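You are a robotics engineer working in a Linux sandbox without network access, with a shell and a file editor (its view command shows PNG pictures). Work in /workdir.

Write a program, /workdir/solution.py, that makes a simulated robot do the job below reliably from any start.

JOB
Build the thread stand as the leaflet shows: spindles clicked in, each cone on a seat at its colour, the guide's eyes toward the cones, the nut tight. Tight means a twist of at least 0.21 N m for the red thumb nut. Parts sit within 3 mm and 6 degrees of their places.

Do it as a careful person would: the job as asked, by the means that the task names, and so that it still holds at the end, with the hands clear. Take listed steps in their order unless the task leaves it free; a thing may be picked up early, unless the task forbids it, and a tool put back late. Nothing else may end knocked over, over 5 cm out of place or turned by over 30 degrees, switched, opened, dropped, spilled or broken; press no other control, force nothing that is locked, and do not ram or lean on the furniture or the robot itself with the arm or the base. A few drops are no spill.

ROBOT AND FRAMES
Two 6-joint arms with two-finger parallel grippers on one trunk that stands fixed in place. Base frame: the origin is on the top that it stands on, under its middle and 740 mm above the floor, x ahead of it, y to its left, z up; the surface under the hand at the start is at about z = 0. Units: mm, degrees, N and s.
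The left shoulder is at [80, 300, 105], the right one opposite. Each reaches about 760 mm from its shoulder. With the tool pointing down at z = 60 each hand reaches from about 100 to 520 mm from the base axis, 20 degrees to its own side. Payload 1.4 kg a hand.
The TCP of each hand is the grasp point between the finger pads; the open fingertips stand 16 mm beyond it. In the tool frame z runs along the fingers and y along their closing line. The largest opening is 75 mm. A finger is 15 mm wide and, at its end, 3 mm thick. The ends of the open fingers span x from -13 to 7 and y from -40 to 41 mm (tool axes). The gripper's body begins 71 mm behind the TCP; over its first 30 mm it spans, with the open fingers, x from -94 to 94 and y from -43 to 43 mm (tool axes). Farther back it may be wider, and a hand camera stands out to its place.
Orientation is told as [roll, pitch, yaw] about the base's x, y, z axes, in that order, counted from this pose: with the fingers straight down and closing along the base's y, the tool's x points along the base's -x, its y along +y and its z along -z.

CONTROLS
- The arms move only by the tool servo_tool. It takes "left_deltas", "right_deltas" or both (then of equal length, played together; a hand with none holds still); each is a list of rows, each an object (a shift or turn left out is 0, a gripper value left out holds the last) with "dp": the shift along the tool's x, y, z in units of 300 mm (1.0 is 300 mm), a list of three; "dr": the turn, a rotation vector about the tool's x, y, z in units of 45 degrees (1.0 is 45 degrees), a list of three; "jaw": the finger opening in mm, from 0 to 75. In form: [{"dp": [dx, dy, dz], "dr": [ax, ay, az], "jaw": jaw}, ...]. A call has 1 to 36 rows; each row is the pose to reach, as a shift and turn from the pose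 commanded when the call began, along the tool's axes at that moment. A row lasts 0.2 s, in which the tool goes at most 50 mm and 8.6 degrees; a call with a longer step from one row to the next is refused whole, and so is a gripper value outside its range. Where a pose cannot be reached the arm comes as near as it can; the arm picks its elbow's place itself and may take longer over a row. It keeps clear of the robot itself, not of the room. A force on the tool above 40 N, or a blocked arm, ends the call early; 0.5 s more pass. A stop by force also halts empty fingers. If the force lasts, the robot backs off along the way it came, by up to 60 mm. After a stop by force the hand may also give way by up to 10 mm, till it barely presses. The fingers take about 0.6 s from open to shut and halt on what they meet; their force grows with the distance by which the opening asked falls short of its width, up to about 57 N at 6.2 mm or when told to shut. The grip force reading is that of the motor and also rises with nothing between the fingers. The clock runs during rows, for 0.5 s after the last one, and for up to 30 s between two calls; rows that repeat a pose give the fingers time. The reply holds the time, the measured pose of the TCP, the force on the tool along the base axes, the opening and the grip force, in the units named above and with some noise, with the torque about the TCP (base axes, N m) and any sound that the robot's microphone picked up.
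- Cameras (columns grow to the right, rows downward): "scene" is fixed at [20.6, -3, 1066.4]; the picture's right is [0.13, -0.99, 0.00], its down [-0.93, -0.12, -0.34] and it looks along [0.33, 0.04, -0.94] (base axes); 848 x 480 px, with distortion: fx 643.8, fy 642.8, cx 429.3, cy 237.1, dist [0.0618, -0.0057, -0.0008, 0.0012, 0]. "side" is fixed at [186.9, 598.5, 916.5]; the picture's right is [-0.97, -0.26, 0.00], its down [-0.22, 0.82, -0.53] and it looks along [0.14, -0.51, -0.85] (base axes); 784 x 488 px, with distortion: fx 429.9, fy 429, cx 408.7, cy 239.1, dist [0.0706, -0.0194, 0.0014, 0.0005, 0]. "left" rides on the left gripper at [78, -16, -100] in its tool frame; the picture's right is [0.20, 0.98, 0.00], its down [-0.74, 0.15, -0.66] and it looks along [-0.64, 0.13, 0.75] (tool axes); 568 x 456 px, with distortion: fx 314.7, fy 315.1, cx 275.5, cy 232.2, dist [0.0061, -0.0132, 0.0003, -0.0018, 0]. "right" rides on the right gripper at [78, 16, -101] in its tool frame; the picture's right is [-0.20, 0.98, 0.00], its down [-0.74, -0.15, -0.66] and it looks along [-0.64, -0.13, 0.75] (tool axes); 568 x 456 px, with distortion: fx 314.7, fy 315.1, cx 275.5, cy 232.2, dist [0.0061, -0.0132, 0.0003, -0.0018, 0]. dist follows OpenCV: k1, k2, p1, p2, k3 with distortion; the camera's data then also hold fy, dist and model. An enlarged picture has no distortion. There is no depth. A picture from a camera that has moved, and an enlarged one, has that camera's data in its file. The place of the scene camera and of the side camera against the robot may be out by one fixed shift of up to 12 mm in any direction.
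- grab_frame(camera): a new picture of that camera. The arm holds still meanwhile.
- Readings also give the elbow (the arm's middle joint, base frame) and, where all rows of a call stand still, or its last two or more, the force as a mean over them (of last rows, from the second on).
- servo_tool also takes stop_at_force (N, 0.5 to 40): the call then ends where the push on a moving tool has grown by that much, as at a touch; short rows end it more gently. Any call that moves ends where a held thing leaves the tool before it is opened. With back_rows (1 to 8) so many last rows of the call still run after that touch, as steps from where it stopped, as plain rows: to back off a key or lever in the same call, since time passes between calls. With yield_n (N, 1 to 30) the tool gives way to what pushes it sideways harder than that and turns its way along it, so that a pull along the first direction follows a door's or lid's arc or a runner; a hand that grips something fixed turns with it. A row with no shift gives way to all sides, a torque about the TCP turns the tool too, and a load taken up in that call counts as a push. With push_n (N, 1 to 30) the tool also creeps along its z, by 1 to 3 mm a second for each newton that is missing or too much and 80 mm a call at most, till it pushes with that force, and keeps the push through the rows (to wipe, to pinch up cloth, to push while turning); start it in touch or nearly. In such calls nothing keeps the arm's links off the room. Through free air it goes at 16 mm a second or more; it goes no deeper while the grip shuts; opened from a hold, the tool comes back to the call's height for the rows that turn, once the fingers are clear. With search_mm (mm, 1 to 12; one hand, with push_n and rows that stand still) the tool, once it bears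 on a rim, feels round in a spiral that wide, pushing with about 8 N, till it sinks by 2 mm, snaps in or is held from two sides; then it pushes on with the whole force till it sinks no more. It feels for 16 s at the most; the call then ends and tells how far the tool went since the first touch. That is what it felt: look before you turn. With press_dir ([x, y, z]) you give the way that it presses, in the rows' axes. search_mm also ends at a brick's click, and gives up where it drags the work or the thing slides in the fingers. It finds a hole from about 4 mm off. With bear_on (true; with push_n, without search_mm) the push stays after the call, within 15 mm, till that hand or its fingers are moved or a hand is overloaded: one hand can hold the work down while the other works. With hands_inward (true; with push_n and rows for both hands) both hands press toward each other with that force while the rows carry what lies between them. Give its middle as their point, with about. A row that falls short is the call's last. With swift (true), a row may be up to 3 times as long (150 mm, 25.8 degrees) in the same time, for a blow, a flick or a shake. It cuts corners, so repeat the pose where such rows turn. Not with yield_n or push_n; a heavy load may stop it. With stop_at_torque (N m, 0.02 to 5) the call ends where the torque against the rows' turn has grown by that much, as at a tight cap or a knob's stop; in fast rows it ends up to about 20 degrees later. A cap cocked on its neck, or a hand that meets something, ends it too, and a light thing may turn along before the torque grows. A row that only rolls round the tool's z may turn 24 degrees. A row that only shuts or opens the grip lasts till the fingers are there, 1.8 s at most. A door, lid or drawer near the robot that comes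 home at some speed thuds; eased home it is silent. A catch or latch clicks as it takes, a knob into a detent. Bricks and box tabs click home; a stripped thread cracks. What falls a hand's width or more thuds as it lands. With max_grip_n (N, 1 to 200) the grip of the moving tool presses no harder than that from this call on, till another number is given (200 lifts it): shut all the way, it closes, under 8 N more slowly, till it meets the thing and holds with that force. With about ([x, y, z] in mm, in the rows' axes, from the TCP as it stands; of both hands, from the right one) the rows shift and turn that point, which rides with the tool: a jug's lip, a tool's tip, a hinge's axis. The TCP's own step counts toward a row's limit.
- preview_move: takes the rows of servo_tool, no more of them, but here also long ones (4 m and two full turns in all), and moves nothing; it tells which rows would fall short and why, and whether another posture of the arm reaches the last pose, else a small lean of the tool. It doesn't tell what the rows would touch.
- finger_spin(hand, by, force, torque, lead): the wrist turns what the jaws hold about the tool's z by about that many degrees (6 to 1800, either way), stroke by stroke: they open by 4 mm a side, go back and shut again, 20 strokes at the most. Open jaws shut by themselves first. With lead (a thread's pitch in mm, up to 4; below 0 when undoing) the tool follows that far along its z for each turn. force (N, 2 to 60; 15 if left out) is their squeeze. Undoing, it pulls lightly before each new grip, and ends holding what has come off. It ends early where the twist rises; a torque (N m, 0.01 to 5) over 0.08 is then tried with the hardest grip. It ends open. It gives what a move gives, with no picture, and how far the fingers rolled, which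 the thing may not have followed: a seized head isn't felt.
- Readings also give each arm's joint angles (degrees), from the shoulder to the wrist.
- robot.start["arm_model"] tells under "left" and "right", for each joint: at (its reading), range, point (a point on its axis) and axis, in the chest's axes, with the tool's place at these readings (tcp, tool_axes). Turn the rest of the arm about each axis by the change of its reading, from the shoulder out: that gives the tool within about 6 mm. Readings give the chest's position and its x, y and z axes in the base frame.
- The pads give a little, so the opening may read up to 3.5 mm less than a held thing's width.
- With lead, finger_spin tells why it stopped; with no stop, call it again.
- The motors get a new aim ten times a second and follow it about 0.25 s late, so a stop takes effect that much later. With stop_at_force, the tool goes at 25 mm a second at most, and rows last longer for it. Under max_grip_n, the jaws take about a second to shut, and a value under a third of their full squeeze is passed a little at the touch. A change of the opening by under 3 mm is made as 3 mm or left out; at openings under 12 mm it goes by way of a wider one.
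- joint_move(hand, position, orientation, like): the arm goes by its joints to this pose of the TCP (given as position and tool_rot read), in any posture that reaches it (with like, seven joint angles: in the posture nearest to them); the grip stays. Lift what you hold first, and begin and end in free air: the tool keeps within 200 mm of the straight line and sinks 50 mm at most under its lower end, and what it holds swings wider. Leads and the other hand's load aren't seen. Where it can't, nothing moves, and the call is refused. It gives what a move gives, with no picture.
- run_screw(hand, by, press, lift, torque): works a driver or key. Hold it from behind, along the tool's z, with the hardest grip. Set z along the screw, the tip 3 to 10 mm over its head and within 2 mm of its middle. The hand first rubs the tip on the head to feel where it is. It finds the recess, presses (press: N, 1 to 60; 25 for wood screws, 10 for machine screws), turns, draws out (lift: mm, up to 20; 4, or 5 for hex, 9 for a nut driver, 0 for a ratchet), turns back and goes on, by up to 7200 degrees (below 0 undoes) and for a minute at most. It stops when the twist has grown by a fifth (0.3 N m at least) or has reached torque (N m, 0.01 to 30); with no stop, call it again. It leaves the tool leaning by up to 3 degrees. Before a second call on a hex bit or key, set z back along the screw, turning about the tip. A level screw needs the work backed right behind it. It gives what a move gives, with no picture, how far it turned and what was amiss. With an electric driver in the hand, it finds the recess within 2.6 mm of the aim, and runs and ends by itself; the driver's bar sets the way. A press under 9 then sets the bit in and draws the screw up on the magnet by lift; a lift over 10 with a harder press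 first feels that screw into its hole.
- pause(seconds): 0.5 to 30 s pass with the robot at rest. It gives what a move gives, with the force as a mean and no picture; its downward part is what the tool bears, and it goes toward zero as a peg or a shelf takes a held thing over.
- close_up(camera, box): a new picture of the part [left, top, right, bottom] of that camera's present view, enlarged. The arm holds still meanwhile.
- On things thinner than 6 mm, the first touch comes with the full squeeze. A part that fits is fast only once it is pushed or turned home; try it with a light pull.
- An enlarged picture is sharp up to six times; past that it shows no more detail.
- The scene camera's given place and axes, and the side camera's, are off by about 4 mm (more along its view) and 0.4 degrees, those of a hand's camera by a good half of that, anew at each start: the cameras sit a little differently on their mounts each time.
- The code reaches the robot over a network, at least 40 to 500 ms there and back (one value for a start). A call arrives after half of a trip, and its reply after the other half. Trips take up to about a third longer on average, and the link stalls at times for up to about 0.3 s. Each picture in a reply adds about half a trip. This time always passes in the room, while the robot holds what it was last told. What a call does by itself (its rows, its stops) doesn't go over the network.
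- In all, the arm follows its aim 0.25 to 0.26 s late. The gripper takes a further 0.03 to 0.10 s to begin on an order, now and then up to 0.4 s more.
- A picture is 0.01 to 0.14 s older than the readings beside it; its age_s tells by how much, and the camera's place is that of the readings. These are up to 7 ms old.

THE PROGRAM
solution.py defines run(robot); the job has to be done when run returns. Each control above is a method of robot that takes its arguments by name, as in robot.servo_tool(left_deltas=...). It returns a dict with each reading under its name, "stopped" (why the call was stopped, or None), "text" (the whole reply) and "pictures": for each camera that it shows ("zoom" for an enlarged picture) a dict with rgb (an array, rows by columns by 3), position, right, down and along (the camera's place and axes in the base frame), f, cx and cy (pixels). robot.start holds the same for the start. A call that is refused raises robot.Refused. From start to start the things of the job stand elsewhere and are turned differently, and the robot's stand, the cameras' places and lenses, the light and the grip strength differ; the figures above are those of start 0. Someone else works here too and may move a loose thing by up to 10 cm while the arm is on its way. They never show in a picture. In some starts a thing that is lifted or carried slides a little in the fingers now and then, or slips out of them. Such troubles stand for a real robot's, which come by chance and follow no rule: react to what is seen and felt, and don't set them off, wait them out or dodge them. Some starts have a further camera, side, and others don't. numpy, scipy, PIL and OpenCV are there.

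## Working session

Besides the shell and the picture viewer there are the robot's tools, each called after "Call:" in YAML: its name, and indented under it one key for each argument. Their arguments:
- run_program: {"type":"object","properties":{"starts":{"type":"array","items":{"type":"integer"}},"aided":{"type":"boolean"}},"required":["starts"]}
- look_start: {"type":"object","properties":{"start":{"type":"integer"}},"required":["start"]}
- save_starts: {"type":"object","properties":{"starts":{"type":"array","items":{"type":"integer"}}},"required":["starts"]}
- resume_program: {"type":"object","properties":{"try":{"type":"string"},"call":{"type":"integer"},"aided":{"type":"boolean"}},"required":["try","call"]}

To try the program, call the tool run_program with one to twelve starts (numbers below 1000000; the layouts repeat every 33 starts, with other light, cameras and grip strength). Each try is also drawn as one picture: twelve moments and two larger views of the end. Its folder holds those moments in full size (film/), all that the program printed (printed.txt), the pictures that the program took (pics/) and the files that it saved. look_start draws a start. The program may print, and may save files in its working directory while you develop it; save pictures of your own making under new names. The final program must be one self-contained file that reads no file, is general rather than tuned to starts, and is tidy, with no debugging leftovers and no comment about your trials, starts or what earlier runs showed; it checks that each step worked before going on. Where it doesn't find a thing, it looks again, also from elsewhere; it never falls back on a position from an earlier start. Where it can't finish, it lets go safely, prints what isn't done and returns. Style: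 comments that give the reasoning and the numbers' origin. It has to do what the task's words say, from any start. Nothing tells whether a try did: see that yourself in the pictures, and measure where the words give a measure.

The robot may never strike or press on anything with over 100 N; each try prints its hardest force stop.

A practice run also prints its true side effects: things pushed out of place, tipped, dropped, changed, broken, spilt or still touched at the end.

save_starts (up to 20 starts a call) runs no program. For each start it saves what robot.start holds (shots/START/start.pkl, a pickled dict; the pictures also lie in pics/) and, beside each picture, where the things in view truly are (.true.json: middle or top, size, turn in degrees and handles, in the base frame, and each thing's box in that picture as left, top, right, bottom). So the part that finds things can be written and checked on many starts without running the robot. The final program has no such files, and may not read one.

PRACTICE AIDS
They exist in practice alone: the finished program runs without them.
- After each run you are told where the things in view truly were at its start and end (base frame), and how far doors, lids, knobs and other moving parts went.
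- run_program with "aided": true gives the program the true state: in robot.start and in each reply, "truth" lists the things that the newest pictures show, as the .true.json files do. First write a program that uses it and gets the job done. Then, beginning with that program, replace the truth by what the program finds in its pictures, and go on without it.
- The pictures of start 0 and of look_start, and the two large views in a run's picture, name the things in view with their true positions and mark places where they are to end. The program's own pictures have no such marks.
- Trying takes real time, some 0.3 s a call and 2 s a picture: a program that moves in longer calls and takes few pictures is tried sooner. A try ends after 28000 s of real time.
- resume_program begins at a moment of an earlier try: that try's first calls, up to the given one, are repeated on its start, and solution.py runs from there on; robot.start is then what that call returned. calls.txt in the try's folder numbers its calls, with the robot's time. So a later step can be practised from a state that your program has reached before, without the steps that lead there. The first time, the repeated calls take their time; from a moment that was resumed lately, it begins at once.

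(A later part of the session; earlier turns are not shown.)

```bash
cd /workdir; cat src/88_mending.py src/90_job.py; cat dev/x11.py dev/xlib.py dev/devtools.py dev/dry.sh dev/dryall.sh
```

```text
# ----------------------------------------------------------------------------------------------
# Mending: finding again what has been moved or dropped.
# ----------------------------------------------------------------------------------------------
def resting(shape, tilt):
    """The shape's pose on the table when it is tipped by so many degrees about its y axis."""
    T = turn(1, tilt * DEG)
    return shift(-UP * apply(T, shape.corners)[:, 2].min()) @ T


# How each part can come to rest, as tilts that follow from its outline, and the tints it shows.
STEEL = "white grey black"
RESTS = {BASE: ("white", (0,)), SEAT: ("grey", (0, 122)), NUT: ("red", (0, 180, 90)), CONE: (None, (0, 94.2)),
         SPINDLE: (STEEL, (92.8,)), MAST: (STEEL, (90,)), BAR: ("black", (0,))}


def find_again(survey, thing, known):
    """The best match for a thing in any way that it can lie, on the table or on the base."""
    tints, tilts = RESTS[thing.shape]
    found = []
    for tilt in tilts:
        upright = tilt in (0, 180) and thing.shape in (SEAT, NUT, CONE)
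        poses = (KEYED if upright else yaws(6 if thing.size() < 150 else 3, 360 if tilt else 180)) @ resting(thing.shape, tilt)
        variants = {BAR: bar_rolls(0, -90), BASE: END_FOR_END}.get(thing.shape, KEYED)
        found.append(survey.find(thing.name, thing.shape, tints or thing.name.split()[0],
                                 shift(7 * UP * (thing.shape is BAR)) @ poses, known, variants))
    return max(filter(None, found), key=lambda match: match.merit, default=None)


def refind(cell, thing):
    """Looks for a thing round its last place, then all over the table."""
    riders = [other for other in cell.things if other.site] if thing.shape is BASE else []
    known, views = cell.standing(thing, *riders), []
    here, span = thing.middle()[:2], 130 + thing.size() / 2
    cell.things.remove(thing) if thing.shape is not BASE else None
    cell.unknown = [Thing("somewhere", Shape([box((-span, span), (-span, span), (0, 105))]), shift(*here, 0))]
    try:
        for area in ((here - span, here + span), TABLE):
            views += look_over(cell, *area, 3)
            found = find_again(Survey(views, cell.tables, *area), thing, known) if views else None
            if found:
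                break
        else:
            raise Trouble(f"the {thing.name} is nowhere to be seen")
    finally:
        cell.unknown = []
        cell.things.append(thing) if thing.shape is not BASE else None
    note("REFOUND", views[:4], [found], twist_between(thing.T, found.T)[3:])
    thing.T, thing.site = found.T, None
    for rider in sorted(riders, key=lambda rider: rider.site.target is not thing):
        rider.T = rider.site.target.T @ rider.site.pose


def back_off(cell, arm):
    """Gets a hand out of whatever it touches: a loaded one upward, an empty one along its axis."""
    T = arm.tcp()
    if arm.held:
        arm.glide(shift(UP * free_length(arm, T, UP, 45)) @ T, 8)
    elif cell.room(arm, arm.q[None])[0] < 15:
        arm.glide(T @ shift(0, 0, -free_length(arm, T, -T[:3, 2], 50)), 10)


def recover(cell, trouble):
    for arm in cell.arms:
        back_off(cell, arm)
    if isinstance(trouble, Lost):
        for arm in cell.arms:
            if not arm.held:
                arm.jaws(75)
        refind(cell, trouble.thing)


# ----------------------------------------------------------------------------------------------
# The job, in the leaflet's order.
# ----------------------------------------------------------------------------------------------
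KIT = {BASE: 1, SPINDLE: 5, SEAT: 5, CONE: 5, MAST: 1, BAR: 1, NUT: 1, LEAFLET: 1}


def get_ready(cell):
    """Calibrates the arms and finds all things. Returns the colours of the five places."""
    rise_from_start(cell)
    base, rack = first_look(cell)
    guess, sightings = base.T, {arm: [] for arm in cell.arms}
    cell.things = [base]
    # Till the survey, the hands keep above the cones, and higher still while they may be 3 cm off.
    mast_room = Thing("rack", Shape([box((-170, 170), (-55, 55), (0, 205))]), rack.T)
    cell.unknown = [canopy(125, True), mast_room]
    calibrate(cell, base, sightings, guess, 4, (240, 450), (30, 88))
    cell.unknown = [canopy(105, True), mast_room]
    calibrate(cell, base, sightings, guess, 5, (180, 330), (25, 88))
    views = []
    for _ in range(3):
        views += look_over(cell, *WORK_AREA, 2)
        things = find_all(cell, views)
        missing = collections.Counter(KIT) - collections.Counter(thing.shape for thing in things)
        note("found", len(views), things)
        if not missing:
            cell.things, cell.unknown = things, []
            colours = read_marks(cell, views)
            if colours:
                return colours
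    raise Trouble("some parts are not to be seen")


def of_shape(cell, shape):
    return [thing for thing in cell.things if thing.shape is shape]


def leaflet_steps(cell, colours):
    """Each step is a list of places, each with the parts that may go there. The heights follow
    from the parts' sizes: holes and socket end 6.5 mm above the table, a seat rests on a
    spindle's collar, and the 12 mm bar on the mast's shoulder."""
    base, (mast,) = cell.things[0], of_shape(cell, MAST)
    spindle_top = 6.5 + SPINDLE.high[2]
    cones = {thing.name: thing for thing in of_shape(cell, CONE)}
    return {
        "spindles": [(Site(base, shift(*hole, 6.5), PIN), of_shape(cell, SPINDLE)) for hole in HOLES],
        "seats": [(Site(base, shift(*hole, 21), spindle_top - 21), of_shape(cell, SEAT)) for hole in HOLES],
        "cones": [(Site(base, shift(*hole, 25), spindle_top - 25), [cones[f"{colour} cone"]])
                  for hole, colour in zip(HOLES, colours)],
        "mast": [(Site(base, shift(*SOCKET, 6.5), SOCKET_TOP - 6.5), [mast])],
        "bar": [(Site(mast, shift(0, 0, SHOULDER), MAST_TOP - SHOULDER), of_shape(cell, BAR))],
        "nut": [(Site(mast, shift(0, 0, SHOULDER + 12), MAST_TOP - SHOULDER - 12), of_shape(cell, NUT))],
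    }


def rise_for(part, site):
    return site.depth + (10 if part.shape is NUT else 18)


def relay(cell, part, move, T):
    cell.park(cell.other(move.arm))
    pick(cell, part, move)
    set_down(cell, move.arm, T @ move.spin)


def stage_nut(cell, steps):
    """A nut that the finished stand would put out of reach is moved while it can be."""
    finished, poses = [], {cell.things[0]: cell.things[0].T}
    for site, parts in itertools.chain(*list(steps.values())[2:]):
        poses[parts[0]] = poses[site.target] @ site.pose
        finished.append(parts[0].at(poses[parts[0]]))
    *finished, goal = finished
    later = finished + [thing for thing in cell.things if thing.shape not in KINDS]
    (site, (nut,)), = steps["nut"]
    cost = plan(cell, nut, goal.T, rise_for(nut, site), later).cost
    if cost > 9:
        better, move, T = plan_relay(cell, nut, goal.T, rise_for(nut, site), later)
        note("PLAN stage nut", cost, better, T if T is None else T[:2, 3])
        if better < cost + 2:
            relay(cell, nut, move, T)


def fetch(cell, part, site):
    """Takes a part up in a grip that suits its site. Returns the arm, and the site as turned."""
    goal, rise = site.target.T @ site.pose, rise_for(part, site)
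    if part.shape is BAR:
        cost, moves, meetings = plan_bar(cell, part, goal, rise)
    else:
        moves, meetings = [plan(cell, part, goal, rise)], []
        if moves[0].cost > 9:
            cost, move, T = plan_relay(cell, part, goal, rise)
            note("PLAN relay", part.name, moves[0].cost, cost, T if T is None else T[:2, 3])
            if cost < moves[0].cost:
                relay(cell, part, move, T)
                moves = [plan(cell, part, goal, rise)]
        cost = moves[0].cost
    if cost == np.inf:
        raise Trouble(f"no grip takes the {part.name} to its place")
    note("PLAN", part.name, cost, [(move.arm.name, move.grip.width, round(np.arccos(-move.grip.pose[2, 2]) / DEG)) for move in moves])
    cell.park(cell.other(moves[0].arm))
    pick(cell, part, moves[0])
    for move, T in zip(moves[1:], meetings):
        hand_over(cell, part, move, T)
    return moves[-1].arm, site._replace(pose=site.pose @ moves[-1].spin)


def next_choice(cell, places):
    """The part and the place to do next. The places farthest from the robot come first, so that
    the hand need not reach over finished work, and what is hard to take waits till it has room."""
    options = [(np.linalg.norm((site.target.T @ site.pose)[:2, 3]), k, part)
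               for k, (site, parts) in enumerate(places) for part in parts if not part.site]
    best = (np.inf, options[0][1:])
    for _, k, part in sorted(options, key=lambda option: -option[0])[:10] if options[1:] else ():
        site = places[k][0]
        cost = plan(cell, part, site.target.T @ site.pose, rise_for(part, site)).cost
        if cost < best[0]:
            best = (cost, (k, part))
        if cost < 3.5:
            break
    return best[1]


def fit_part(cell, part, site):
    """Fetches and fits a part, mending what goes wrong. Returns the arm that did it."""
    for attempt in range(6):
        try:
            if not any(arm.held for arm in cell.arms):
                arm, turned = fetch(cell, part, site)
            install(cell, arm, turned)
            return arm
        except Trouble as trouble:
            print(f"Trouble with the {part.name}: {trouble}")
            note("TROUBLE", trouble, traceback.format_exc()[-600:])
            recover(cell, trouble)
    raise Trouble(f"the {part.name} could not be fitted")


def build(cell, steps, undone):
    for name, places in steps.items():
        if name in undone:
            if name not in ("bar", "nut"):
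                stage_nut(cell, steps)
            places = [(site, parts) for site, parts in places
                      if not any(part.site and np.allclose(part.site.pose[:3, 3], site.pose[:3, 3]) for part in parts)]
            while places:
                k, part = next_choice(cell, places)
                arm = fit_part(cell, part, places.pop(k)[0])
                checkpoint(cell, part.name)
            if name == "nut":
                screw_down(cell, arm, *of_shape(cell, NUT), *of_shape(cell, BAR))
            undone.remove(name)
def body(robot):
    cell = CELL[0] = Cell(robot); DRAW[0] = False
    cell.colours = get_ready(cell); DRAW[0] = type(robot.r).__name__ != "Fake"; save_state(cell, 'ready')
    steps = leaflet_steps(cell, cell.colours); undone = list(steps)
    try: build(cell, steps, undone)
    finally: print('undone', undone, 'fitted', sum(bool(t.site) for t in cell.things))
    for arm in cell.arms: cell.park(arm)
def run(robot): dev_run(robot, body)
def from_truth(t):
    shape = {'thread stand base': BASE, 'grey cone seat': SEAT, 'square mast': MAST, 'thread guide bar': BAR, 'steel spindle': SPINDLE}.get(t['name'], CONE if 'cone' in t['name'] else NUT)
    name = {BASE: 'base', SEAT: 'seat', MAST: 'mast', BAR: 'bar', SPINDLE: 'spindle', NUT: 'nut'}.get(shape, t['name'].split()[0] + ' cone')
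    T = level(*t['centre'][:2], t['foot_top_z'][0], t['yaw'] * DEG)
    if shape is BAR: T = T @ shift(0, 12.7, 0)
    return Thing(name, shape, T)
def truth_world(truth, leaflet=(566, 83, -94.5), nut=None):
    things = [from_truth(t) for t in truth if 'spindle' not in t['name']]
    things.sort(key=lambda t: t.name != 'base')
    mast = [t for t in things if t.name == 'mast'][0]; x, y = mast.T[:2, 3]
    things += [Thing('spindle', SPINDLE, level(x, y + 42 * k, 9)) for k in range(5, 0, -1)]
    things.append(Thing('rack', RACK, level(x, y + 105, 0, -90 * DEG)))
    things.append(Thing('leaflet', LEAFLET, level(*leaflet[:2], 0, leaflet[2] * DEG)))
    if nut and not [t for t in things if t.name == 'nut']: things.append(Thing('nut', NUT, level(*nut)))
    return things
def save_state(cell, name):
    idx = lambda t: None if t is None else cell.things.index(t)
    st = dict(n=SPY.n, tables=cell.tables, colours=getattr(cell, 'colours', None), things=[(t.name, t.T, t.site and (idx(t.site.target), t.site.pose, t.site.depth)) for t in cell.things],
              arms=[dict(errors=a.errors, aim=a.aim, way=a.way, mount=a.mount, in_hand=a.in_hand, hold=a.hold, held=idx(a.held)) for a in cell.arms])
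    pickle.dump(st, open(f'state_{SPY.n}.pkl', 'wb')); say('STATE', name, f'clock {SPY.clock:.0f}')
def checkpoint(cell, name): save_state(cell, name)
def shape_named(n): return CONE if 'cone' in n else dict(base=BASE, seat=SEAT, mast=MAST, bar=BAR, spindle=SPINDLE, nut=NUT, rack=RACK, rest=REST, leaflet=LEAFLET)[n]
def load_state(robot, run, n, first=None):
    st = pickle.load(open(f'/workdir/runs/{run}/state_{n}.pkl', 'rb')); first = pickle.load(open(f'/workdir/runs/{first or run}/log.pkl', 'rb'))['start']
    now = robot.start; robot.start = first; cell = CELL[0] = Cell(robot); cell.reply = now; cell.unknown = []; robot.n = n
    cell.things = [Thing(n, shape_named(n), T) for n, T, _ in st['things']]; cell.tables = st['tables']; cell.colours = st['colours']
    for t, (_, _, s) in zip(cell.things, st['things']): t.site = s and Site(cell.things[s[0]], *s[1:])
    for a, s in zip(cell.arms, st['arms']):
        a.q = solve_joints(a.foot, a.read_pose()); h = s.pop('held'); a.__dict__.update(s); a.held = None if h is None else cell.things[h]
    return cell
def named(cell, n): return [t for t in cell.things if t.name == n]


# ---- development only ----
import os, pickle, time, traceback
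np.set_printoptions(precision=2, suppress=True, linewidth=200)
class Spy:
    def __init__(s, robot):
        s.r = robot; s.start = robot.start; s.Refused = robot.Refused; s.log = []; s.n = 0; s.clock = 0
    def __getattr__(s, name):
        def f(**k):
            t = time.time()
            try: r = getattr(s.r, name)(**k)
            except s.Refused as e:
                s.log.append(dict(name=name, args=k, refused=str(e))); raise
            s.n += 1; s.clock = r.get('clock', s.clock)
            lite = dict(r); lite['pictures'] = {c: {a: b for a, b in p.items() if a != 'rgb'} for c, p in r.get('pictures', {}).items()}
            s.log.append(dict(name=name, args=k, reply=lite, n=s.n, dt=time.time() - t))
            for l in r['text'].split('\n'):
                if l and name not in ('close_up', 'grab_frame') and not l.startswith(('clock', 'left_', 'right_', 'chest', 'left joints', 'right joints', 'truth')): say('   |', l[:200])
            return r
        return f
SPY = None; NOTE_N = [0]; LINES = []; DRAW = [True]
def say(*a):
    LINES.append(f'[{SPY.n if SPY else 0}] ' + ' '.join(str(x) for x in a))
    if ECHO[0]: print(LINES[-1])
ECHO = [False]
def overlay(view, things, others=()):
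    im = np.ascontiguousarray(np.clip(view.image, 0, 255).astype(np.uint8)[..., ::-1])
    for t in things:
        pts, px, nr, col = view.outline(t, [*things, *others])
        if not len(pts): continue
        sc = view.scale(pts.mean(0)); off = view.find_edges(px, nr, col, 1.5 + 0.15 * sc)
        for p, o in zip(px, off):
            cv2.circle(im, (int(round(p[0] * 8)), int(round(p[1] * 8))), 8, (0, 255, 0) if abs(o) < 0.8 + 0.15 * sc else (0, 0, 255), -1, cv2.LINE_AA, 3)
    return im
def note(*a):
    out = []; views = things = None
    for x in a:
        if isinstance(x, list) and x and isinstance(x[0], View): views = x
        elif isinstance(x, list) and x and isinstance(x[0], Thing):
            things = x; out += [f'<{t.name} {t.T[:3, 3].round(1)} lean {lean_of(t.T) / DEG:.1f} yaw {yaw_of(t.T) / DEG:.1f} sup {getattr(t, "support", -1):.2f}/{getattr(t, "seen", -1)}>' for t in x]
        elif isinstance(x, np.ndarray) and x.shape == (6,) and np.abs(x[:3]).max() < 0.5: out.append(f'rot{(x[:3] / DEG).round(2)} mm{x[3:].round(2)}')
        elif isinstance(x, (float, np.floating)): out.append(f'{x:.2f}')
        else: out.append(x)
    if views and things and DRAW[0]:
        NOTE_N[0] += 1; os.makedirs('ov', exist_ok=True)
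        ims = [overlay(v, things, [t for t in CELL[0].things if all(np.abs(t.T - u.T).max() > 8 or t.shape is not u.shape for u in things)] if CELL[0] else ()) for v in views]; H = max(i.shape[0] for i in ims)
        name = f'ov_{NOTE_N[0]:03d}.jpg'
        cv2.imwrite(name, np.hstack([np.pad(i, ((0, H - i.shape[0]), (0, 2), (0, 0))) for i in ims]), [1, 85]); out.append(name)
    say(*out)
CELL = [None]
def truth_things(start):
    return start.get('truth', [])
def dev_run(robot, body):
    global SPY
    SPY = Spy(robot); t0 = time.time(); c0 = time.process_time()
    try: body(SPY)
    except Exception:
        say(traceback.format_exc()); print(traceback.format_exc()[-900:])
    finally:
        start = dict(robot.start)
        pickle.dump(dict(start=start, log=SPY.log), open('log.pkl', 'wb'))
        open('notes.txt', 'w').write('\n'.join(LINES) + '\n')
        print(f'calls {SPY.n} clock {SPY.clock:.0f} real {time.time() - t0:.0f} cpu {time.process_time() - c0:.0f}')
#!/bin/bash
# dry.sh xN.py [start]
cd /workdir; python3 dev/build.py dev/xlib.py dev/$1; cd /tmp/w
python3 /workdir/dev/tf.py ${2:-0} "exec(open('/workdir/dev/fakepatch.py').read())" > dry.txt 2>&1
grep -E "^\[[0-9]+\] PLAN|^calls" dry.txt | cut -c1-160; grep -A30 -m1 Traceback dry.txt | grep -vE '^\s+(\^|~)' | head -14 | cut -c1-200
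#!/bin/bash
# dryall.sh starts...
cd /workdir; python3 dev/build.py dev/xlib.py dev/x11.py; cd /tmp/w
printf '%s\n' "$@" | xargs -P2 -I{} sh -c 'mkdir -p d{}; cd d{}; OMP_NUM_THREADS=1 python3 /workdir/dev/tf.py {} "exec(open(\"/workdir/dev/fakepatch.py\").read())" > dry.txt 2>&1'
for n in "$@"; do echo "$n: $(grep -E '^\[[0-9]+\] PLAN' d$n/dry.txt | sed -E "s/^\[[0-9]+\] PLAN //; s/(teal|pink|yellow|purple|black) cone/c/; s/spindle/sp/; s/seat/se/; s/\('(.)[a-z]*', [0-9]+, ([0-9]+)\)/\1\2/g; s/([0-9]\.[0-9])[0-9]/\1/g; s/[][]//g" | tr '\n' '|') $(grep -E '^(Trouble|undone|calls)' d$n/dry.txt | cut -c1-90 | uniq | tr '\n' ' ')"; done
```

```bash
cd /workdir; cat src/45_armclass.py src/50_cell.py
```

```text
def eased(distance):
    """Shares of a way that is so many full rows long, with a soft start and end."""
    n = int(np.ceil(1.5 * distance)) + 1
    t = np.arange(1, n + 1) / n
    return t * t * (3 - 2 * t)


class Arm:
    """One arm: its readings (q), its command (aim), and the model that tells where it truly is."""

    def __init__(self, cell, name):
        self.cell, self.name = cell, name
        self.side = 1 if name == "right" else -1
        self.foot = shift(*cell.reply["arm_model"][name]["point"][0][:2], 0)
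        self.errors = ERRORS[:, 0].copy()
        self.q = self.aim = solve_joints(self.foot, self.read_pose())
        self.mount = inv(self.read_pose()) @ camera_pose(cell.reply["pictures"][name])
        self.way = np.zeros(6)  # on which side of its play each joint lies, -1 to 1
        self.held = self.in_hand = self.hold = None  # the part, its pose in the tool's frame, the opening

    def reading(self, what):
        return np.array(self.cell.reply[f"{self.name}_{what}"])

    def read_pose(self):
        turned = Rotation.from_euler("xyz", self.reading("tool_rot"), degrees=True)
        return pose(turned.as_rotvec(), self.reading("position")) @ TOOL_DOWN

    def update(self):
        # The pose is the finer reading, but with the elbow near straight it leaves the joints in
        # doubt. So both count, each by its scatter: 0.05 degrees and 0.1 mm.
        q = solve_joints(self.foot, self.read_pose())
        read = (self.reading("joint angles")[[0, 1, 3, 4, 5, 6]] - (0, 0, 0, 0, 90, 0)) * DEG
        read[[0, 4, 5]] *= self.side
        frames = links(self.foot, q)
        J = jacobian(frames, frames[-1][:3, 3]) * np.repeat([1, 0.05 * DEG / 0.1], 3)[:, None]
        q = q + np.linalg.solve(J.T @ J + np.eye(6), read - q)
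        self.way = np.clip(self.way + (q - self.q) / (0.15 * DEG), -1, 1)
        self.q = q
        if self.held:
            self.held.T = self.tcp() @ self.in_hand

    # The model.
    def true_foot(self, errors):
        return self.foot @ pose((*errors[9:11] * DEG, 0), errors[6:9])

    def bias(self, q, way, errors):
        return (errors[:6] + errors[17:23] * gravity(links(self.foot, q)) + errors[23:] * way) * DEG

    def frames(self, q, way=0, errors=None):
        errors = self.errors if errors is None else errors
        return links(self.true_foot(errors), q + self.bias(q, way, errors))

    def lens_mount(self, errors=None):
        errors = self.errors if errors is None else errors
        return shift(errors[11:14]) @ self.mount @ pose(errors[14:17] * DEG)

    def tcp(self):
        return self.frames(self.q, self.way)[-1]

    def joints_for(self, T, way=0):
        """The readings at which the TCP is truly at T."""
        q = solve_joints(self.true_foot(self.errors), T)
        return q - self.bias(q - self.errors[:6] * DEG, way, self.errors)

    def body(self, q=None, opening=None):
        """The hand and the links as things, at present or for many postures."""
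        frames = self.frames(self.q, self.way) if q is None else self.frames(q)
        opening = self.reading("gripper_width") if opening is None else opening
        return [Thing("hand", hand_shape(2 * round(float(opening) / 2)), frames[-1]),
                Thing("camera", CAMERA_CASE, frames[-1] @ self.lens_mount()),
                Thing("bracket", BRACKET, frames[-1]),
                *(Thing("link", LINKS[j], frames[j]) for j in (3, 2, 1, 0))]

    # Motion.
    def send(self, aims, jaw=None, **options):
        """Commands these postures, one to a row. A call's rows count from its first pose, so
        20 rows of 8 degrees keep their turn under half a circle."""
        path = np.vstack([self.aim, aims])
        poses = links(self.foot, path)[-1]
        steps = np.linalg.norm(twist_between(poses[:-1], poses[1:]).reshape(-1, 2, 3), axis=2)
        parts = (steps / (8.3 * DEG, 48)).max(1).astype(int) + 1
        aims = [aim for a, b, n in zip(path, path[1:], parts) for aim in np.linspace(a, b, n + 1)[1:]]
        for first in range(0, len(aims), 20):
            batch = np.array(aims[first:first + 20])
            rows = [{"dp": (T[:3, 3] / 300).tolist(),
                     "dr": (Rotation.from_matrix(T[:3, :3]).as_rotvec() / (45 * DEG)).tolist(),
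                     **({} if jaw is None else {"jaw": float(jaw)})}
                    for T in inv(links(self.foot, self.aim)[-1]) @ links(self.foot, batch)[-1]]
            reply = self.cell.call("servo_tool", **{self.name + "_deltas": rows}, **options)
            self.aim = batch[-1]
            stopped = reply["stopped"] or "out of reach" * ("out of reach" in reply["text"])
            if stopped:
                self.take_up_command()
            # A part that has only swung round between the pads still keeps them apart.
            if self.held and jaw is None and self.reading("gripper_width") < self.hold - 4:
                part, self.held = self.held, None
                raise Lost(part, "has slipped out of the fingers")
            if stopped:
                raise Stopped(f"the {self.name} arm stopped: {stopped}")

    def take_up_command(self):
        """Rows count from the command, which a stop leaves unknown. joint_move sets it anew."""
        T = links(self.foot, self.q)[-1]
        self.aim = self.q
        turned = Rotation.from_matrix((T @ TOOL_DOWN)[:3, :3]).as_euler("xyz", degrees=True)
        self.cell.call("joint_move", hand=self.name, position=T[:3, 3].tolist(),
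                       orientation=turned.tolist())

    def lead(self, lead, step):
        """How far the command must lead for a step. A joint that goes on keeps its lag; one that
        turns back gets a little less than its usual friction, as falling short is easier to mend."""
        onward = np.maximum(lead * np.sign(step), 0.75 * FRICTION)
        return np.sign(step) * np.where(np.abs(step) > 0.7 * DEG, FRICTION, np.minimum(onward, 2.5 * FRICTION))

    def follow(self, postures, jaw=None, wait=0, **options):
        """Goes through the postures, after some rows' wait for the fingers. Each joint's command
        leads by what its friction takes."""
        lead, resting, aims = self.aim - self.q, self.q, [self.aim] * wait
        for q in postures:
            moving = np.abs(q - resting) > 0.05 * DEG
            lead = np.where(moving, self.lead(lead, q - resting), lead)
            resting = np.where(moving, q, resting)
            aims.append(np.clip(resting + lead, LOW, HIGH))
        self.send(aims + aims[-1:], jaw, **options)

    def line_to(self, T, pace=25.0):
        """Postures along the straight line to T, up to pace mm apart."""
        start = self.tcp()
        twist = twist_between(start, T)
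        rows = max(np.linalg.norm(twist[3:]) / pace, np.linalg.norm(twist[:3]) / (6 * DEG))
        poses = np.array([nudged(start, twist * share) for share in eased(rows)])
        plain = self.joints_for(poses)
        if joint_room(plain).min() < 0.5:
            raise Trouble(f"the {self.name} arm cannot reach along that line")
        steps = np.diff(np.vstack([self.joints_for(start), plain]), axis=0)
        ways = itertools.accumulate(steps, lambda way, step: np.clip(way + step / (0.08 * DEG), -1, 1),
                                    initial=self.way)
        return self.joints_for(poses, np.array(list(ways))[1:])

    def glide(self, T, pace=25.0, jaw=None):
        self.follow(self.line_to(T, pace), jaw)

    def settle(self, T, within=0.5, point=(0, 0, 0)):
        """Brings a point on the hand (tool frame) to within so many mm of its place at T, seen
        from above. The big joints stick and slip by some mm, so the wrist does the last part."""
        for _ in range(5):
            here = apply(self.tcp(), point)
            miss = apply(T, point) - here
            if np.linalg.norm(miss) > 3:
                self.glide(T)
            elif np.linalg.norm(miss[:2]) > within:
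                step = np.zeros(6)
                step[3:5] = np.linalg.solve(jacobian(self.frames(self.q), here)[3:5, 3:5], miss[:2])
                self.follow([self.q + step])
            else:
                break

    def bear(self, T, point, force, torque=(0, 0, 0)):
        """The command at which the hand, held at T, presses on a point with this force (N) and
        torque (N m). Simply aiming deeper would push sideways as well."""
        q = self.joints_for(T)
        J = jacobian(self.frames(q), point)
        return q + (np.dot(torque, J[:3]) + np.dot(force, J[3:]) / 1000) / STIFFNESS

    def ramp(self, aims, step=1.0):
        """Moves the command through these postures, by some degrees a row, and rests."""
        rows = [self.aim]
        for aim in aims:
            rows += list(np.linspace(rows[-1], aim, int(np.abs(aim - rows[-1]).max() / (step * DEG)) + 2)[1:])
        self.send(rows[1:] + rows[-1:] * 2)

    def jaws(self, opening, rows=4, **options):
        self.send([self.aim] * rows, opening, **options)


# ----------------------------------------------------------------------------------------------
# The cell: both arms, the cameras and all that is known to stand on the table.
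# ----------------------------------------------------------------------------------------------
FAR = 45.0  # clearances beyond this all count the same


def clearance(movers, obstacles):
    """The least gap between the movers, which have many poses each, and the obstacles."""
    points = np.concatenate([apply(m.T, m.shape.skin) for m in movers], -2).astype(np.float32)
    gaps = np.full(len(points), FAR)
    low, high = points.min(1), points.max(1)
    for thing in obstacles:
        corners = apply(thing.T, thing.shape.corners)
        lo, hi = corners.min(0) - FAR, corners.max(0) + FAR
        rows = np.flatnonzero(((high > lo) & (low < hi)).all(1))
        row, column = np.nonzero(((points[rows] > lo) & (points[rows] < hi)).all(2))
        if len(row):
            np.minimum.at(gaps, rows[row], thing.shape.gap(apply(inv(thing.T), points[rows[row], column])))
    return gaps


def canopy(height, with_leaflet=False):
    """Room to keep out of where it is not known what stands there: the table up to some height,
    and the strip beyond the arms' reach in which a leaflet may lean."""
    solids = [box((130, 900), (-900, 900), (0, height))]
    if with_leaflet:
        solids.append(Solid([(x, y, z) for y in (-900, 900) for x, z in ((510, 0), (670, 280), (900, 280), (900, 0))]))
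    return Thing("canopy", Shape(solids), np.eye(4))


class Cell:
    def __init__(self, robot):
        self.robot, self.reply = robot, robot.start
        self.random = np.random.default_rng(0)
        self.arms = [Arm(self, "left"), Arm(self, "right")]
        self.fixed = {name: picture for name, picture in robot.start["pictures"].items()
                      if name not in ("left", "right")}
        self.places = {name: camera_pose(picture) for name, picture in self.fixed.items()}
        self.lenses = {name: Lens(picture) for name, picture in robot.start["pictures"].items()}
        self.things, self.tables = [], {}
        # The table, sunk a little as fingertips have to work right on it, and the scene camera's pole.
        self.fixtures = [Thing("table", Shape([box((-500, 1500), (-1500, 1500), (-100, -10))]), np.eye(4)),
                         Thing("pole", Shape([drum((65, 0), (65, 70)), drum((40, 0), (40, 1000))]), np.eye(4))]
        self.unknown = [canopy(205, True)]

    def call(self, name, **arguments):
        try:
            reply = getattr(self.robot, name)(**arguments)
        except self.robot.Refused as refusal:
            raise Trouble(f"{name} was refused: {refusal}")
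        if "left_position" in reply:
            self.reply = reply
            for arm in self.arms:
                arm.update()
        return reply

    def other(self, arm):
        return self.arms[arm is self.arms[0]]

    # Pictures.
    def view(self, eye, about=None, width=None):
        """A picture by an arm or a fixed camera; enlarged if a point and a width (mm) are given."""
        name = eye.name if isinstance(eye, Arm) else eye
        T = eye.tcp() @ eye.lens_mount() if isinstance(eye, Arm) else self.places[name]
        lens = self.lenses[name]
        if about is None:
            picture = self.call("grab_frame", camera=name)["pictures"][name]
        else:
            local = apply(inv(T), about)
            # Six times is the most that an enlarged picture resolves.
            half = np.clip(width / 2 * lens.focal[0] / max(local[2], 30), lens.size[1] / 12, lens.size[1] / 2)
            half = half * lens.size / lens.size[1]
            middle = np.clip(lens.project(local), half, lens.size - half)
            frame = [int(round(v)) for v in (*(middle - half), *(middle + half))]
            picture = self.call("close_up", camera=name, box=frame)["pictures"]["zoom"]
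        return View(picture, Thing(name, None, T), self.blockers(eye))

    def blockers(self, eye):
        return [part for arm in self.arms for part in arm.body()
                if not (arm is eye and part.name in ("camera", "bracket"))] + self.fixtures[1:] * (eye != "scene")

    # Keeping clear.
    def standing(self, *without):
        held = [arm.held for arm in self.arms]
        return [thing for thing in self.things if thing not in held and thing not in without]

    def room(self, arm, postures, opening=None, around=None):
        """For each posture, the arm's clearance. Unless the obstacles are given, all count, and
        so does what the arm carries."""
        hand, camera, bracket, wrist, forearm, upper_arm = arm.body(postures, opening)[:6]
        movers, gaps = [hand, camera, bracket], []
        if around is None:
            other = self.other(arm)
            around = self.standing() + self.unknown + other.body() + [other.held] * bool(other.held)
            if arm.held:
                movers.append(arm.held.at(hand.T @ arm.in_hand))
                gaps.append(clearance([arm.held.at(inv(upper_arm.T) @ movers[-1].T)], [upper_arm.at(KEYED[0])]))
        around = around + self.fixtures
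        # The links are only roughly known, so they keep 10 mm more.
        return np.min([*gaps, clearance(movers, [*around, arm.body()[-1]]),
                       clearance([wrist, forearm], around) - 10, clearance([camera], self.fixtures) - 10], 0)

    def raised(self, arm, q, rise):
        """The posture with the hand so much higher; it tips outward where the wrist runs out."""
        T = arm.frames(q)[-1]
        inward = unit((arm.foot[:3, 3] - T[:3, 3]) * (1, 1, 0))
        for pull in (0, 30, 60, 100, 150):
            high = arm.joints_for(shift(UP * rise + inward * pull) @ T)
            if np.isfinite(high).all():
                return np.clip(high, LOW + 3 * DEG, HIGH - 3 * DEG)
        return q

    def rows_through(self, arm, corners):
        """Postures along straight lines in joint space, paced to 40 mm and 7 degrees a row."""
        fine = np.vstack([np.linspace(a, b, 30) for a, b in zip(corners, corners[1:])])
        poses = links(arm.foot, fine)[-1]
        steps = twist_between(poses[:-1], poses[1:])
        rows = np.maximum.reduce([np.linalg.norm(steps[:, 3:], axis=1) / 40,
                                  np.linalg.norm(steps[:, :3], axis=1) / (7 * DEG),
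                                  np.abs(np.diff(fine, axis=0)).max(1) / (9 * DEG)])
        done = np.r_[0, np.cumsum(rows + 1e-9)]
        # Three rows to speed up and three to slow down.
        speeds = np.minimum(1, np.minimum(*(np.arange(1, int(done[-1]) + 5)[::k] for k in (1, -1))) / 4)
        marks = np.cumsum(speeds) / speeds.sum() * done[-1]
        return np.stack([np.interp(marks, done, joint) for joint in fine.T], 1)

    def detours(self, arm, goal):
        """Lists of postures on the way to a goal: none, then both ends raised more and more, then
        with a posture in between that is drawn by lot."""
        heights = [arm.frames(q)[-1][2, 3] for q in (arm.q, goal)]
        yield []
        for height in (140, 200, 260, 320, 400):
            yield [self.raised(arm, q, max(height - z, 25)) for q, z in zip((arm.q, goal), heights)]
        vias = self.random.normal((arm.q + goal) / 2, 0.6, (400, 6))
        vias = vias[(joint_room(vias) > 5) & (links(arm.foot, vias)[-1][:, 2, 3] > 200)]
        for k, via in enumerate(itertools.islice(self.free(arm, vias), 30)):
            rise = (0, 60, 120)[k % 3]
            yield [self.raised(arm, arm.q, rise), via, self.raised(arm, goal, rise)] if rise else [via]

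    def route(self, arm, goal, opening=None, tries=36):
        """Rows to a posture that keep 25 mm from all things, less only near the two ends."""
        if joint_room(goal) < 0:
            return None
        best = (-np.inf, None)
        for tried, detour in enumerate(itertools.islice(self.detours(arm, goal), tries)):
            rows = self.rows_through(arm, [arm.q, *detour, goal])
            path = np.vstack([arm.q, rows])
            checked = np.vstack([path[0], np.stack([(path[1:] + path[:-1]) / 2, path[1:]], 1).reshape(-1, 6)])
            gaps = self.room(arm, checked, opening)
            places = links(arm.foot, checked)[-1][:, :3, 3]
            ends = [gaps[k] - 3 + 0.2 * np.linalg.norm(places - places[k], axis=1) for k in (0, -1)]
            spare = (gaps - np.minimum(np.minimum(*ends), 25)).min()
            if spare > best[0]:
                best = (spare, rows)
            if best[0] >= (0 if tried < 5 else -5):
                break
        return best[1] if best[0] > -8 else None

    def travel(self, arm, goal, opening=None):
        rows = self.route(arm, goal, opening)
        if rows is None:
            raise Trouble(f"no free way for the {arm.name} arm")
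        arm.follow(rows, opening)

    def park(self, arm):
        """High up and turned to its own side, where it is out of the way and of the pictures."""
        heading = -arm.side * 50 * DEG
        place = arm.foot[:3, 3] + (290 * np.cos(heading), 290 * np.sin(heading), 330)
        goal = arm.joints_for(shift(place) @ tool_turn(heading, 40 * DEG))
        if np.abs(goal - arm.q).max() > 3 * DEG:
            self.travel(arm, goal)

    # Looking.
    def outlooks(self, arm, target, distance, elevation, bearing=(-180, 180), count=20000):
        """Postures in which the hand's camera has the target in the half of its picture that
        the fingers leave free. The ranges tell where the camera may be, seen from the target."""
        far = self.random.uniform(*distance, count)
        up, around, roll, pitch, pan = (self.random.uniform(*span, count) * DEG for span in
                                        (elevation, bearing, (-180, 180), (-27, -12), (-20, 20)))
        T = shift(target) @ turn(2, around) @ turn(1, -up - np.pi / 2)
        T[:, :3, 3] -= T[:, :3, 2] * far[:, None]
        postures = arm.joints_for(T @ turn(2, roll) @ turn(1, pan) @ turn(0, pitch) @ inv(arm.lens_mount()))
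        # Near its own foot the arm would refuse to go on.
        frames = links(arm.foot, np.nan_to_num(postures))
        outside = np.min([np.linalg.norm((T[:, :2, 3] - arm.foot[:2, 3]), axis=1)
                          for T in (frames[-1], frames[-1] @ arm.mount)], 0) > 150
        return postures[(joint_room(postures) > 6) & outside & (np.abs(postures[:, 0]) < 100 * DEG)]

    def sight(self, arm, q, points, things, farthest=np.inf):
        """Which of the points the arm's camera would see from this posture."""
        hand, _, _, *arm_links = arm.body(q)
        T, lens = hand.T @ arm.lens_mount(), self.lenses[arm.name]
        local = apply(inv(T), points)
        seen = lens.holds(lens.project(local), 10) & (local[:, 2] > 0) & (np.linalg.norm(local, axis=1) < farthest)
        seen[seen] = ~hidden(points[seen], T[:3, 3], [hand, *arm_links, *self.other(arm).body(), *things])
        return seen

    def go_and_look(self, arm, postures, points, things, costs=0.0, needed=0.85):
        """Goes to the nearest of the postures that is free and shows the points."""
        costs = costs + np.linalg.norm((postures - arm.q) * (1, 1, 1, 0.7, 0.7, 0.5), axis=1)
        ranked = []
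        for q in itertools.islice(self.free(arm, postures[np.argsort(costs)]), 120):
            share = self.sight(arm, q, points, things).mean()
            if share > 0.3:
                ranked.append((-min(share, needed), len(ranked), q))
            if sum(entry[0] == -needed for entry in ranked) == 3:
                break
        for _, _, q in sorted(ranked)[:6]:
            rows = self.route(arm, q, tries=6)
            if rows is not None:
                arm.follow(rows)
                return True
        return False

    def free(self, arm, postures):
        """Those of the postures, in their order, that keep 20 mm from everything."""
        for first in range(0, len(postures), 40):
            batch = postures[first:first + 40]
            # A camera has no need to dip among the cones.
            above = clearance(arm.body(batch)[:2], [canopy(105)])
            yield from batch[np.minimum(self.room(arm, batch) - 10, above) > 20]
```

```bash
cd /workdir; cat src/10_geometry.py src/20_shapes.py
```

```text
import collections
import functools
import itertools

import cv2
import numpy as np
from scipy.linalg import block_diag
from scipy.optimize import least_squares, linear_sum_assignment
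from scipy.spatial import ConvexHull
from scipy.spatial.transform import Rotation

# ----------------------------------------------------------------------------------------------
# Geometry. Poses are 4 x 4 matrices, lengths are mm, and angles are radians unless told.
# ----------------------------------------------------------------------------------------------
DEG = np.pi / 180
UP = np.array([0.0, 0.0, 1.0])


class Trouble(Exception):
    """A step did not work; the caller may look again and retry."""


class Stopped(Trouble):
    """A move ended early."""


class Lost(Trouble):
    """A thing is not where it was seen last, or it has left the fingers."""

    def __init__(self, thing, what):
        super().__init__(f"the {thing.name} {what}")
        self.thing = thing


def unit(v):
    v = np.asarray(v, float)
    return v / np.maximum(np.linalg.norm(v, axis=-1, keepdims=True), 1e-12)


def shift(x, y=None, z=None):
    T = np.eye(4)
    T[:3, 3] = x if y is None else (x, y, z)
    return T


def turn(axis, angle):
    """Turn about axis 0, 1 or 2; an array of angles gives an array of poses."""
    angle = np.asarray(angle, float)
    T = np.zeros(angle.shape + (4, 4))
    i, j = (axis + 1) % 3, (axis + 2) % 3
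    T[..., axis, axis] = T[..., 3, 3] = 1
    T[..., i, i] = T[..., j, j] = np.cos(angle)
    T[..., j, i] = np.sin(angle)
    T[..., i, j] = -np.sin(angle)
    return T


def pose(rotvec, place=(0, 0, 0)):
    T = shift(place)
    T[:3, :3] = Rotation.from_rotvec(rotvec).as_matrix()
    return T


def level(x, y, z=0.0, yaw=0.0):
    return shift(x, y, z) @ turn(2, yaw)


ROUND = turn(2, np.arange(24) * 15 * DEG)
SQUARE = turn(2, np.arange(4) * np.pi / 2)
KEYED = np.eye(4)[None]


def inv(T):
    return np.linalg.inv(T)


def apply(T, points):
    """Points moved by a pose, or by each of many poses."""
    place = T[..., :3, 3] if T.ndim == 2 else T[..., None, :3, 3]
    return np.asarray(points, float) @ np.swapaxes(T[..., :3, :3], -1, -2) + place


def nudged(T, twist):
    """T turned about its own origin by twist[:3] and shifted by twist[3:], in world axes."""
    return pose(twist[:3], T[:3, 3] + twist[3:]) @ shift(-T[:3, 3]) @ T


def twist_between(A, B):
    """The twist for which nudged(A, twist) is B."""
    R = B[..., :3, :3] @ np.swapaxes(A[..., :3, :3], -1, -2)
    return np.concatenate([Rotation.from_matrix(R).as_rotvec(), B[..., :3, 3] - A[..., :3, 3]], -1)


def yaw_of(T):
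    return np.arctan2(T[1, 0], T[0, 0])


def lean_of(T):
    return np.arccos(np.clip(T[2, 2], -1, 1))


def wrap(angle):
    return (angle + np.pi) % (2 * np.pi) - np.pi


def swing(a, b):
    """The least turn, as a rotation vector, that brings direction a onto direction b."""
    axis = np.cross(unit(a), unit(b))
    return unit(axis) * np.arctan2(np.linalg.norm(axis), unit(a) @ unit(b))


def spread(T, turns, shifts):
    """Covariance of a pose, from its deviations about (degrees) and along (mm) the axes of T."""
    R = np.kron(np.eye(2), T[:3, :3])
    return R @ np.diag(np.r_[np.multiply(turns, DEG), shifts] ** 2) @ R.T


class Solid:
    """A convex solid: it hides edges from a camera and keeps the hands away."""

    def __init__(self, corners):
        hull = ConvexHull(corners)
        self.corners = hull.points[hull.vertices]
        self.facets = hull.points[hull.simplices]
        self.planes = np.unique(hull.equations.round(4), axis=0)
        self.middle = (self.corners.min(0) + self.corners.max(0)) / 2
        self.radius = np.linalg.norm(self.corners - self.middle, axis=1).max()

    def gap(self, points):
        return (points @ self.planes[:, :3].T + self.planes[:, 3]).max(-1)

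    def hides(self, points, eye, grow):
        """Which points have the solid, grown by some mm, between them and the eye."""
        start = points @ self.planes[:, :3].T + self.planes[:, 3] - grow
        rate = (eye - points) @ self.planes[:, :3].T
        cross = -start / np.where(np.abs(rate) < 1e-9, 1e-9, rate)
        enter = np.where(rate < -1e-9, cross, 0).max(1)
        leave = np.where(rate >= -1e-9, cross, 1).min(1)
        return np.maximum(enter, 0) < np.minimum(leave, 1)

    def skin(self, step):
        """Points all over the surface, about one step apart."""
        points = [self.corners]
        for facet in self.facets:
            n = int(2 * np.linalg.norm(facet - np.roll(facet, 1, 0), axis=1).max() / step) + 1
            shares = [(i, j, n - i - j) for i in range(n + 1) for j in range(n + 1 - i)]
            points.append(np.array(shares) / n @ facet)
        points = np.vstack(points)
        return points[np.unique(np.round(points / step), axis=0, return_index=True)[1]]


def box(xs, ys, zs):
    return Solid(list(itertools.product(xs, ys, zs)))


def drum(*rings):
    """A convex solid round the z axis, from (radius, z) rings."""
    angles = np.arange(20) * np.pi / 10
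    return Solid([(r * np.cos(a), r * np.sin(a), z) for r, z in rings for a in angles])


# ----------------------------------------------------------------------------------------------
# Shapes. An edge sample is a row of 12: point, tangent, outward direction, and the colour that
# the inner side has more of (zero where that depends on the background).
# ----------------------------------------------------------------------------------------------
ANY = (0, 0, 0)
BRIGHT = (1 / 3, 1 / 3, 1 / 3)
DARK = (-1 / 3, -1 / 3, -1 / 3)
RED = (0.6, -0.6, 0)


def line(a, b, outward, colour=ANY, step=3.0):
    a, b = np.array(a, float), np.array(b, float)
    n = max(3, int(np.linalg.norm(b - a) / step))
    points = a + (b - a) * ((np.arange(n) + 1) / (n + 1))[:, None]
    return np.hstack([points, np.tile(np.r_[unit(b - a), outward, colour], (n, 1))])


def ring(radius, z, colour=ANY, middle=(0, 0)):
    n = int(16 + 1.5 * radius)
    a = (np.arange(n) + 0.5) * 2 * np.pi / n
    out = np.c_[np.cos(a), np.sin(a), np.zeros(n)]
    return np.c_[out * radius + (*middle, z), np.cross(UP, out), out, np.tile(colour, (n, 1))]


def rectangle(hx, hy, z, colour=ANY, middle=(0, 0), step=3.0):
    corners = np.array([(-hx, -hy, 0), (hx, -hy, 0), (hx, hy, 0), (-hx, hy, 0)]) + (*middle, z)
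    sides = [(0, -1, 0), (1, 0, 0), (0, 1, 0), (-1, 0, 0)]
    return np.vstack([line(corners[i], corners[(i + 1) % 4], sides[i], colour, step)
                      for i in range(4)])


def uprights(hx, hy, z0, z1, middle=(0, 0), step=3.0):
    return np.vstack([line((middle[0] + i * hx, middle[1] + j * hy, z0),
                           (middle[0] + i * hx, middle[1] + j * hy, z1), (i, j, 0), ANY, step)
                      for i in (-1, 1) for j in (-1, 1)])


class Shape:
    """Solids, creases, and flanks: cones round z, whose outline depends on where the eye is."""

    def __init__(self, solids, creases=(), flanks=()):
        self.solids = solids
        self.creases = np.vstack([np.zeros((0, 12)), *creases])
        self.flanks = flanks
        self.corners = np.vstack([solid.corners for solid in solids])
        self.low, self.high = self.corners.min(0), self.corners.max(0)

    def edges(self, eye):
        rows = [self.creases]
        for r0, z0, r1, z1, colour in self.flanks:
            grazing = (r0 + (r1 - r0) * (eye[2] - z0) / (z1 - z0)) / max(np.hypot(*eye[:2]), 1e-6)
            if abs(grazing) < 0.9:
                for side in (-1, 1):
                    a = np.arctan2(eye[1], eye[0]) + side * np.arccos(grazing)
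                    out = np.array([np.cos(a), np.sin(a), 0])
                    rows.append(line(out * r0 + UP * z0, out * r1 + UP * z1, out, colour,
                                     min(3.0, abs(z1 - z0) / 8)))
        rows = np.vstack(rows)
        return rows[~self.hides(rows[:, :3], eye, -0.15)]

    def hides(self, points, eye, grow):
        hidden = np.zeros(len(points), bool)
        rays = unit(points - eye)
        for solid in self.solids:
            # Only rays that pass its bounding sphere need the full test.
            offset = solid.middle - eye
            near = ~hidden & (offset @ offset - (rays @ offset) ** 2 < (solid.radius + 3) ** 2)
            hidden[near] = solid.hides(points[near], eye, grow)
        return hidden

    def gap(self, points):
        return np.min([solid.gap(points) for solid in self.solids], 0)

    def skin(self):
        """Points on the surface, closer together on small solids."""
        return np.vstack([solid.skin(np.clip(solid.radius / 5, 6, 30)) for solid in self.solids])


class Assembly(Shape):
    """Shapes that are fast on each other, each with its pose."""

    def __init__(self, members):
        super().__init__([Solid(apply(T, solid.corners)) for shape, T in members for solid in shape.solids])
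        self.members = members

    def edges(self, eye):
        rows = []
        for shape, T in self.members:
            own = shape.edges(apply(inv(T), eye))
            rows.append(np.hstack([apply(T, own[:, :3]), own[:, 3:6] @ T[:3, :3].T, own[:, 6:9] @ T[:3, :3].T, own[:, 9:]]))
        rows = np.vstack(rows)
        return rows[~self.hides(rows[:, :3], eye, -0.15)]


class Thing:
    """A shape at a pose. With a covariance, a fit may move it."""

    def __init__(self, name, shape, T, cov=None):
        self.name, self.shape, self.T, self.cov = name, shape, T, cov
        self.site = None  # where it sits in the stand, once it is fitted

    def at(self, T, cov=None):
        return Thing(self.name, self.shape, T, cov)

    def middle(self):
        return apply(self.T, (self.shape.low + self.shape.high) / 2)

    def size(self):
        return np.linalg.norm(self.shape.high - self.shape.low)


# The parts' sizes were measured in enlarged pictures. Each frame has its origin in the middle of
# the part's underside and z up as the part stands in the finished stand.
PLATE_TOP = 18.0
HOLES = [(72.0 * k, -22.0) for k in range(-2, 3)]
SOCKET, SOCKET_TOP = (0.0, 40.0), 40.0


def base_shape():
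    z = PLATE_TOP
    creases = [line((-182, 60, z), (182, 60, z), (0, 1, 0), BRIGHT, 6),
               line((-182, -60, z), (-182, 60, z), (-1, 0, 0), BRIGHT, 6),
               line((182, -60, z), (182, 60, z), (1, 0, 0), BRIGHT, 6),
               rectangle(7.5, 7.5, SOCKET_TOP, DARK, SOCKET),
               rectangle(16, 16, SOCKET_TOP, ANY, SOCKET, 5)]
    for x, y in HOLES:
        creases += [ring(5.2, z, DARK, (x, y)),
                    line((x - 16, -52, z), (x + 16, -52, z), (0, 1, 0), DARK, 4),
                    line((x - 16, -59, z), (x - 16, -52, z), (-1, 0, 0), DARK),
                    line((x + 16, -59, z), (x + 16, -52, z), (1, 0, 0), DARK)]
    creases += [line((x - 20, -60, z), (x + 20, -60, z), (0, -1, 0), BRIGHT, 6)
                for x in (-108, -36, 36, 108)]
    return Shape([box((-182, 182), (-60, 60), (0, z)), box((-16, 16), (24, 56), (z, SOCKET_TOP))],
                 creases)


def mast_shape():
    tenon = [(4.6, SHOULDER), (4.6, 174.8), (3.35, 176)]
    solids = [box((-7, 7), (-7, 7), (0, SHOULDER)),
              Solid([(i * half, j * half, z) for half, z in tenon for i in (-1, 1) for j in (-1, 1)]),
              drum((3, 176), (3, 191.5), (1.9, MAST_TOP))]
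    creases = [uprights(7, 7, 0, SHOULDER, step=5), rectangle(7, 7, 0, step=1.5),
               rectangle(7, 7, SHOULDER, step=1.5), uprights(4.6, 4.6, SHOULDER, 174.8, step=2),
               *(rectangle(half, half, z, step=2) for half, z in tenon[1:]), ring(1.9, MAST_TOP)]
    return Shape(solids, creases, [(3, 177, 3, 191, ANY)])


def bar_shape():
    solids = [box((-155, 155), (-10, 10), (0, 11.6))]
    creases = [rectangle(155, 9.9, 0.2, step=5), rectangle(155, 9.9, 11.6, step=5),
               uprights(155, 9.9, 0, 12), rectangle(5.05, 5.05, 11.6, step=1.5)]
    for x, _ in HOLES:
        solids.append(box((x - 5, x + 5), (-35, -25), (7, 8)))
        creases += [ring(5.4, 8.5, BRIGHT, (x, -30)),
                    *(line((x + 0.55 * side, -11, 8.5), (x + 0.55 * side, -24, 8.5), (side, 0, 0), BRIGHT)
                      for side in (-1, 1))]
    return Shape(solids, creases)


def leaflet_shape():
    """A card of 420 x 300 mm that leans back by 30 degrees, with its prop behind it."""
    foot, top = np.array([0, 0, 6]), np.array([0, 150, 266])
    ends = np.array([(-210, 0, 0), (210, 0, 0)])
    solid = Solid([end + corner for end in ends for corner in ((0, 0, 0), foot, top, (0, 165, 0))])
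    return Shape([solid], [line(*(ends + foot), (0, -1, -2), BRIGHT, 8), line(*(ends + top), top, ANY, 8),
                           *(line(end + foot, end + top, unit(end), ANY, 8) for end in ends)])


SHOULDER, MAST_TOP = 165.0, 193.0
BASE, MAST, BAR = base_shape(), mast_shape(), bar_shape()
PIN = 11.5
SPINDLE = Shape([drum((5, 1.2), (5, 93.5), (2.5, 96)), drum((8.9, PIN), (8.9, 14), (8.4, 14.6))],
                [ring(5, 1.2), ring(8.9, PIN), ring(8.4, 14.6), ring(5, 93.5), ring(2.5, 96)],
                [(4.95, 16, 4.95, 92, ANY), (4.95, 2, 4.95, 11, ANY)])
SEAT = Shape([drum((27, 0), (27, 4)), drum((13, 4), (11.75, 28), (8.5, 34))],
             [ring(27, 0), ring(27, 4), ring(8.5, 34), ring(5.5, 34, DARK)], [(13, 6, 11.75, 28, ANY)])
CONE = Shape([drum((25.4, 0), (25, 6)), drum((24.4, 6), (19, 88)), drum((12.5, 88), (11.5, 100))],
             [ring(25.4, 0), ring(24.4, 6), ring(19, 88), ring(12.5, 88), ring(11.5, 100), ring(8.9, 100, DARK)],
             [(24.3, 8, 19.15, 86, ANY), (12.4, 89, 11.6, 99, ANY)])
NUT = Shape([drum((9, 0), (9, 4)), drum((15.15, 4), (15.15, 16))],
            [ring(9, 0, RED), ring(15.15, 4, RED), ring(15.15, 16), ring(3.35, 16)], [(9, 0, 9, 4, RED)])
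RACK = Shape([box((-130, 130), (-21, 21), (0, 20.5))],
             [rectangle(130, 21, 20.5, step=6), rectangle(130, 21, 0, step=6)])
REST = Shape([box((-115, 115), (-20, 20), (0, 14))], [rectangle(115, 20, 0, step=6)])
LEAFLET = leaflet_shape()


def finger_solids(side, opening):
    """Three slices of a finger; each row is z, its outer edges along x, and its thickness."""
    rows = [(15, -7, 6.5, 3), (-12, -32, 8, 9), (-38, -64, 9, 21), (-50, -100, 10, 30), (-72, -100, 10, 35)]
    cuts = [[(x, side * (opening / 2 + y), z) for x in xs for y in (0, thickness)]
            for z, *xs, thickness in rows]
    return [Solid(cuts[0] + cuts[1]), Solid(cuts[1] + cuts[2]), Solid(cuts[2] + cuts[3] + cuts[4])]


@functools.lru_cache(None)
def hand_shape(opening):
    """The gripper in the tool frame, as the other hand's camera shows it."""
    motor = Solid(drum((29, -88), (29, -200)).corners - (44, 0, 0))
    return Shape([*finger_solids(-1, opening), *finger_solids(1, opening), motor,
                  box((-100, 10), (-45, 45), (-90, -71)), box((-95, -70), (-30, 30), (-110, -90))])


# The camera's case and its bracket, in the camera's frame, then the arm's links in their frames.
CAMERA_CASE = Shape([box((-22, 22), (-13, 13), (-26, -1))])
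BRACKET = Shape([box((-20, 76), (-22, 22), (-126, -110))])
LINKS = [Shape([drum((55, 0), (55, 150))]), Shape([box((-40, 40), (-48, 48), (-40, 300))]),
         Shape([box((-40, 275), (-40, 40), (-35, 95))]), Shape([box((-38, 38), (-45, 45), (-105, 35))])]
```

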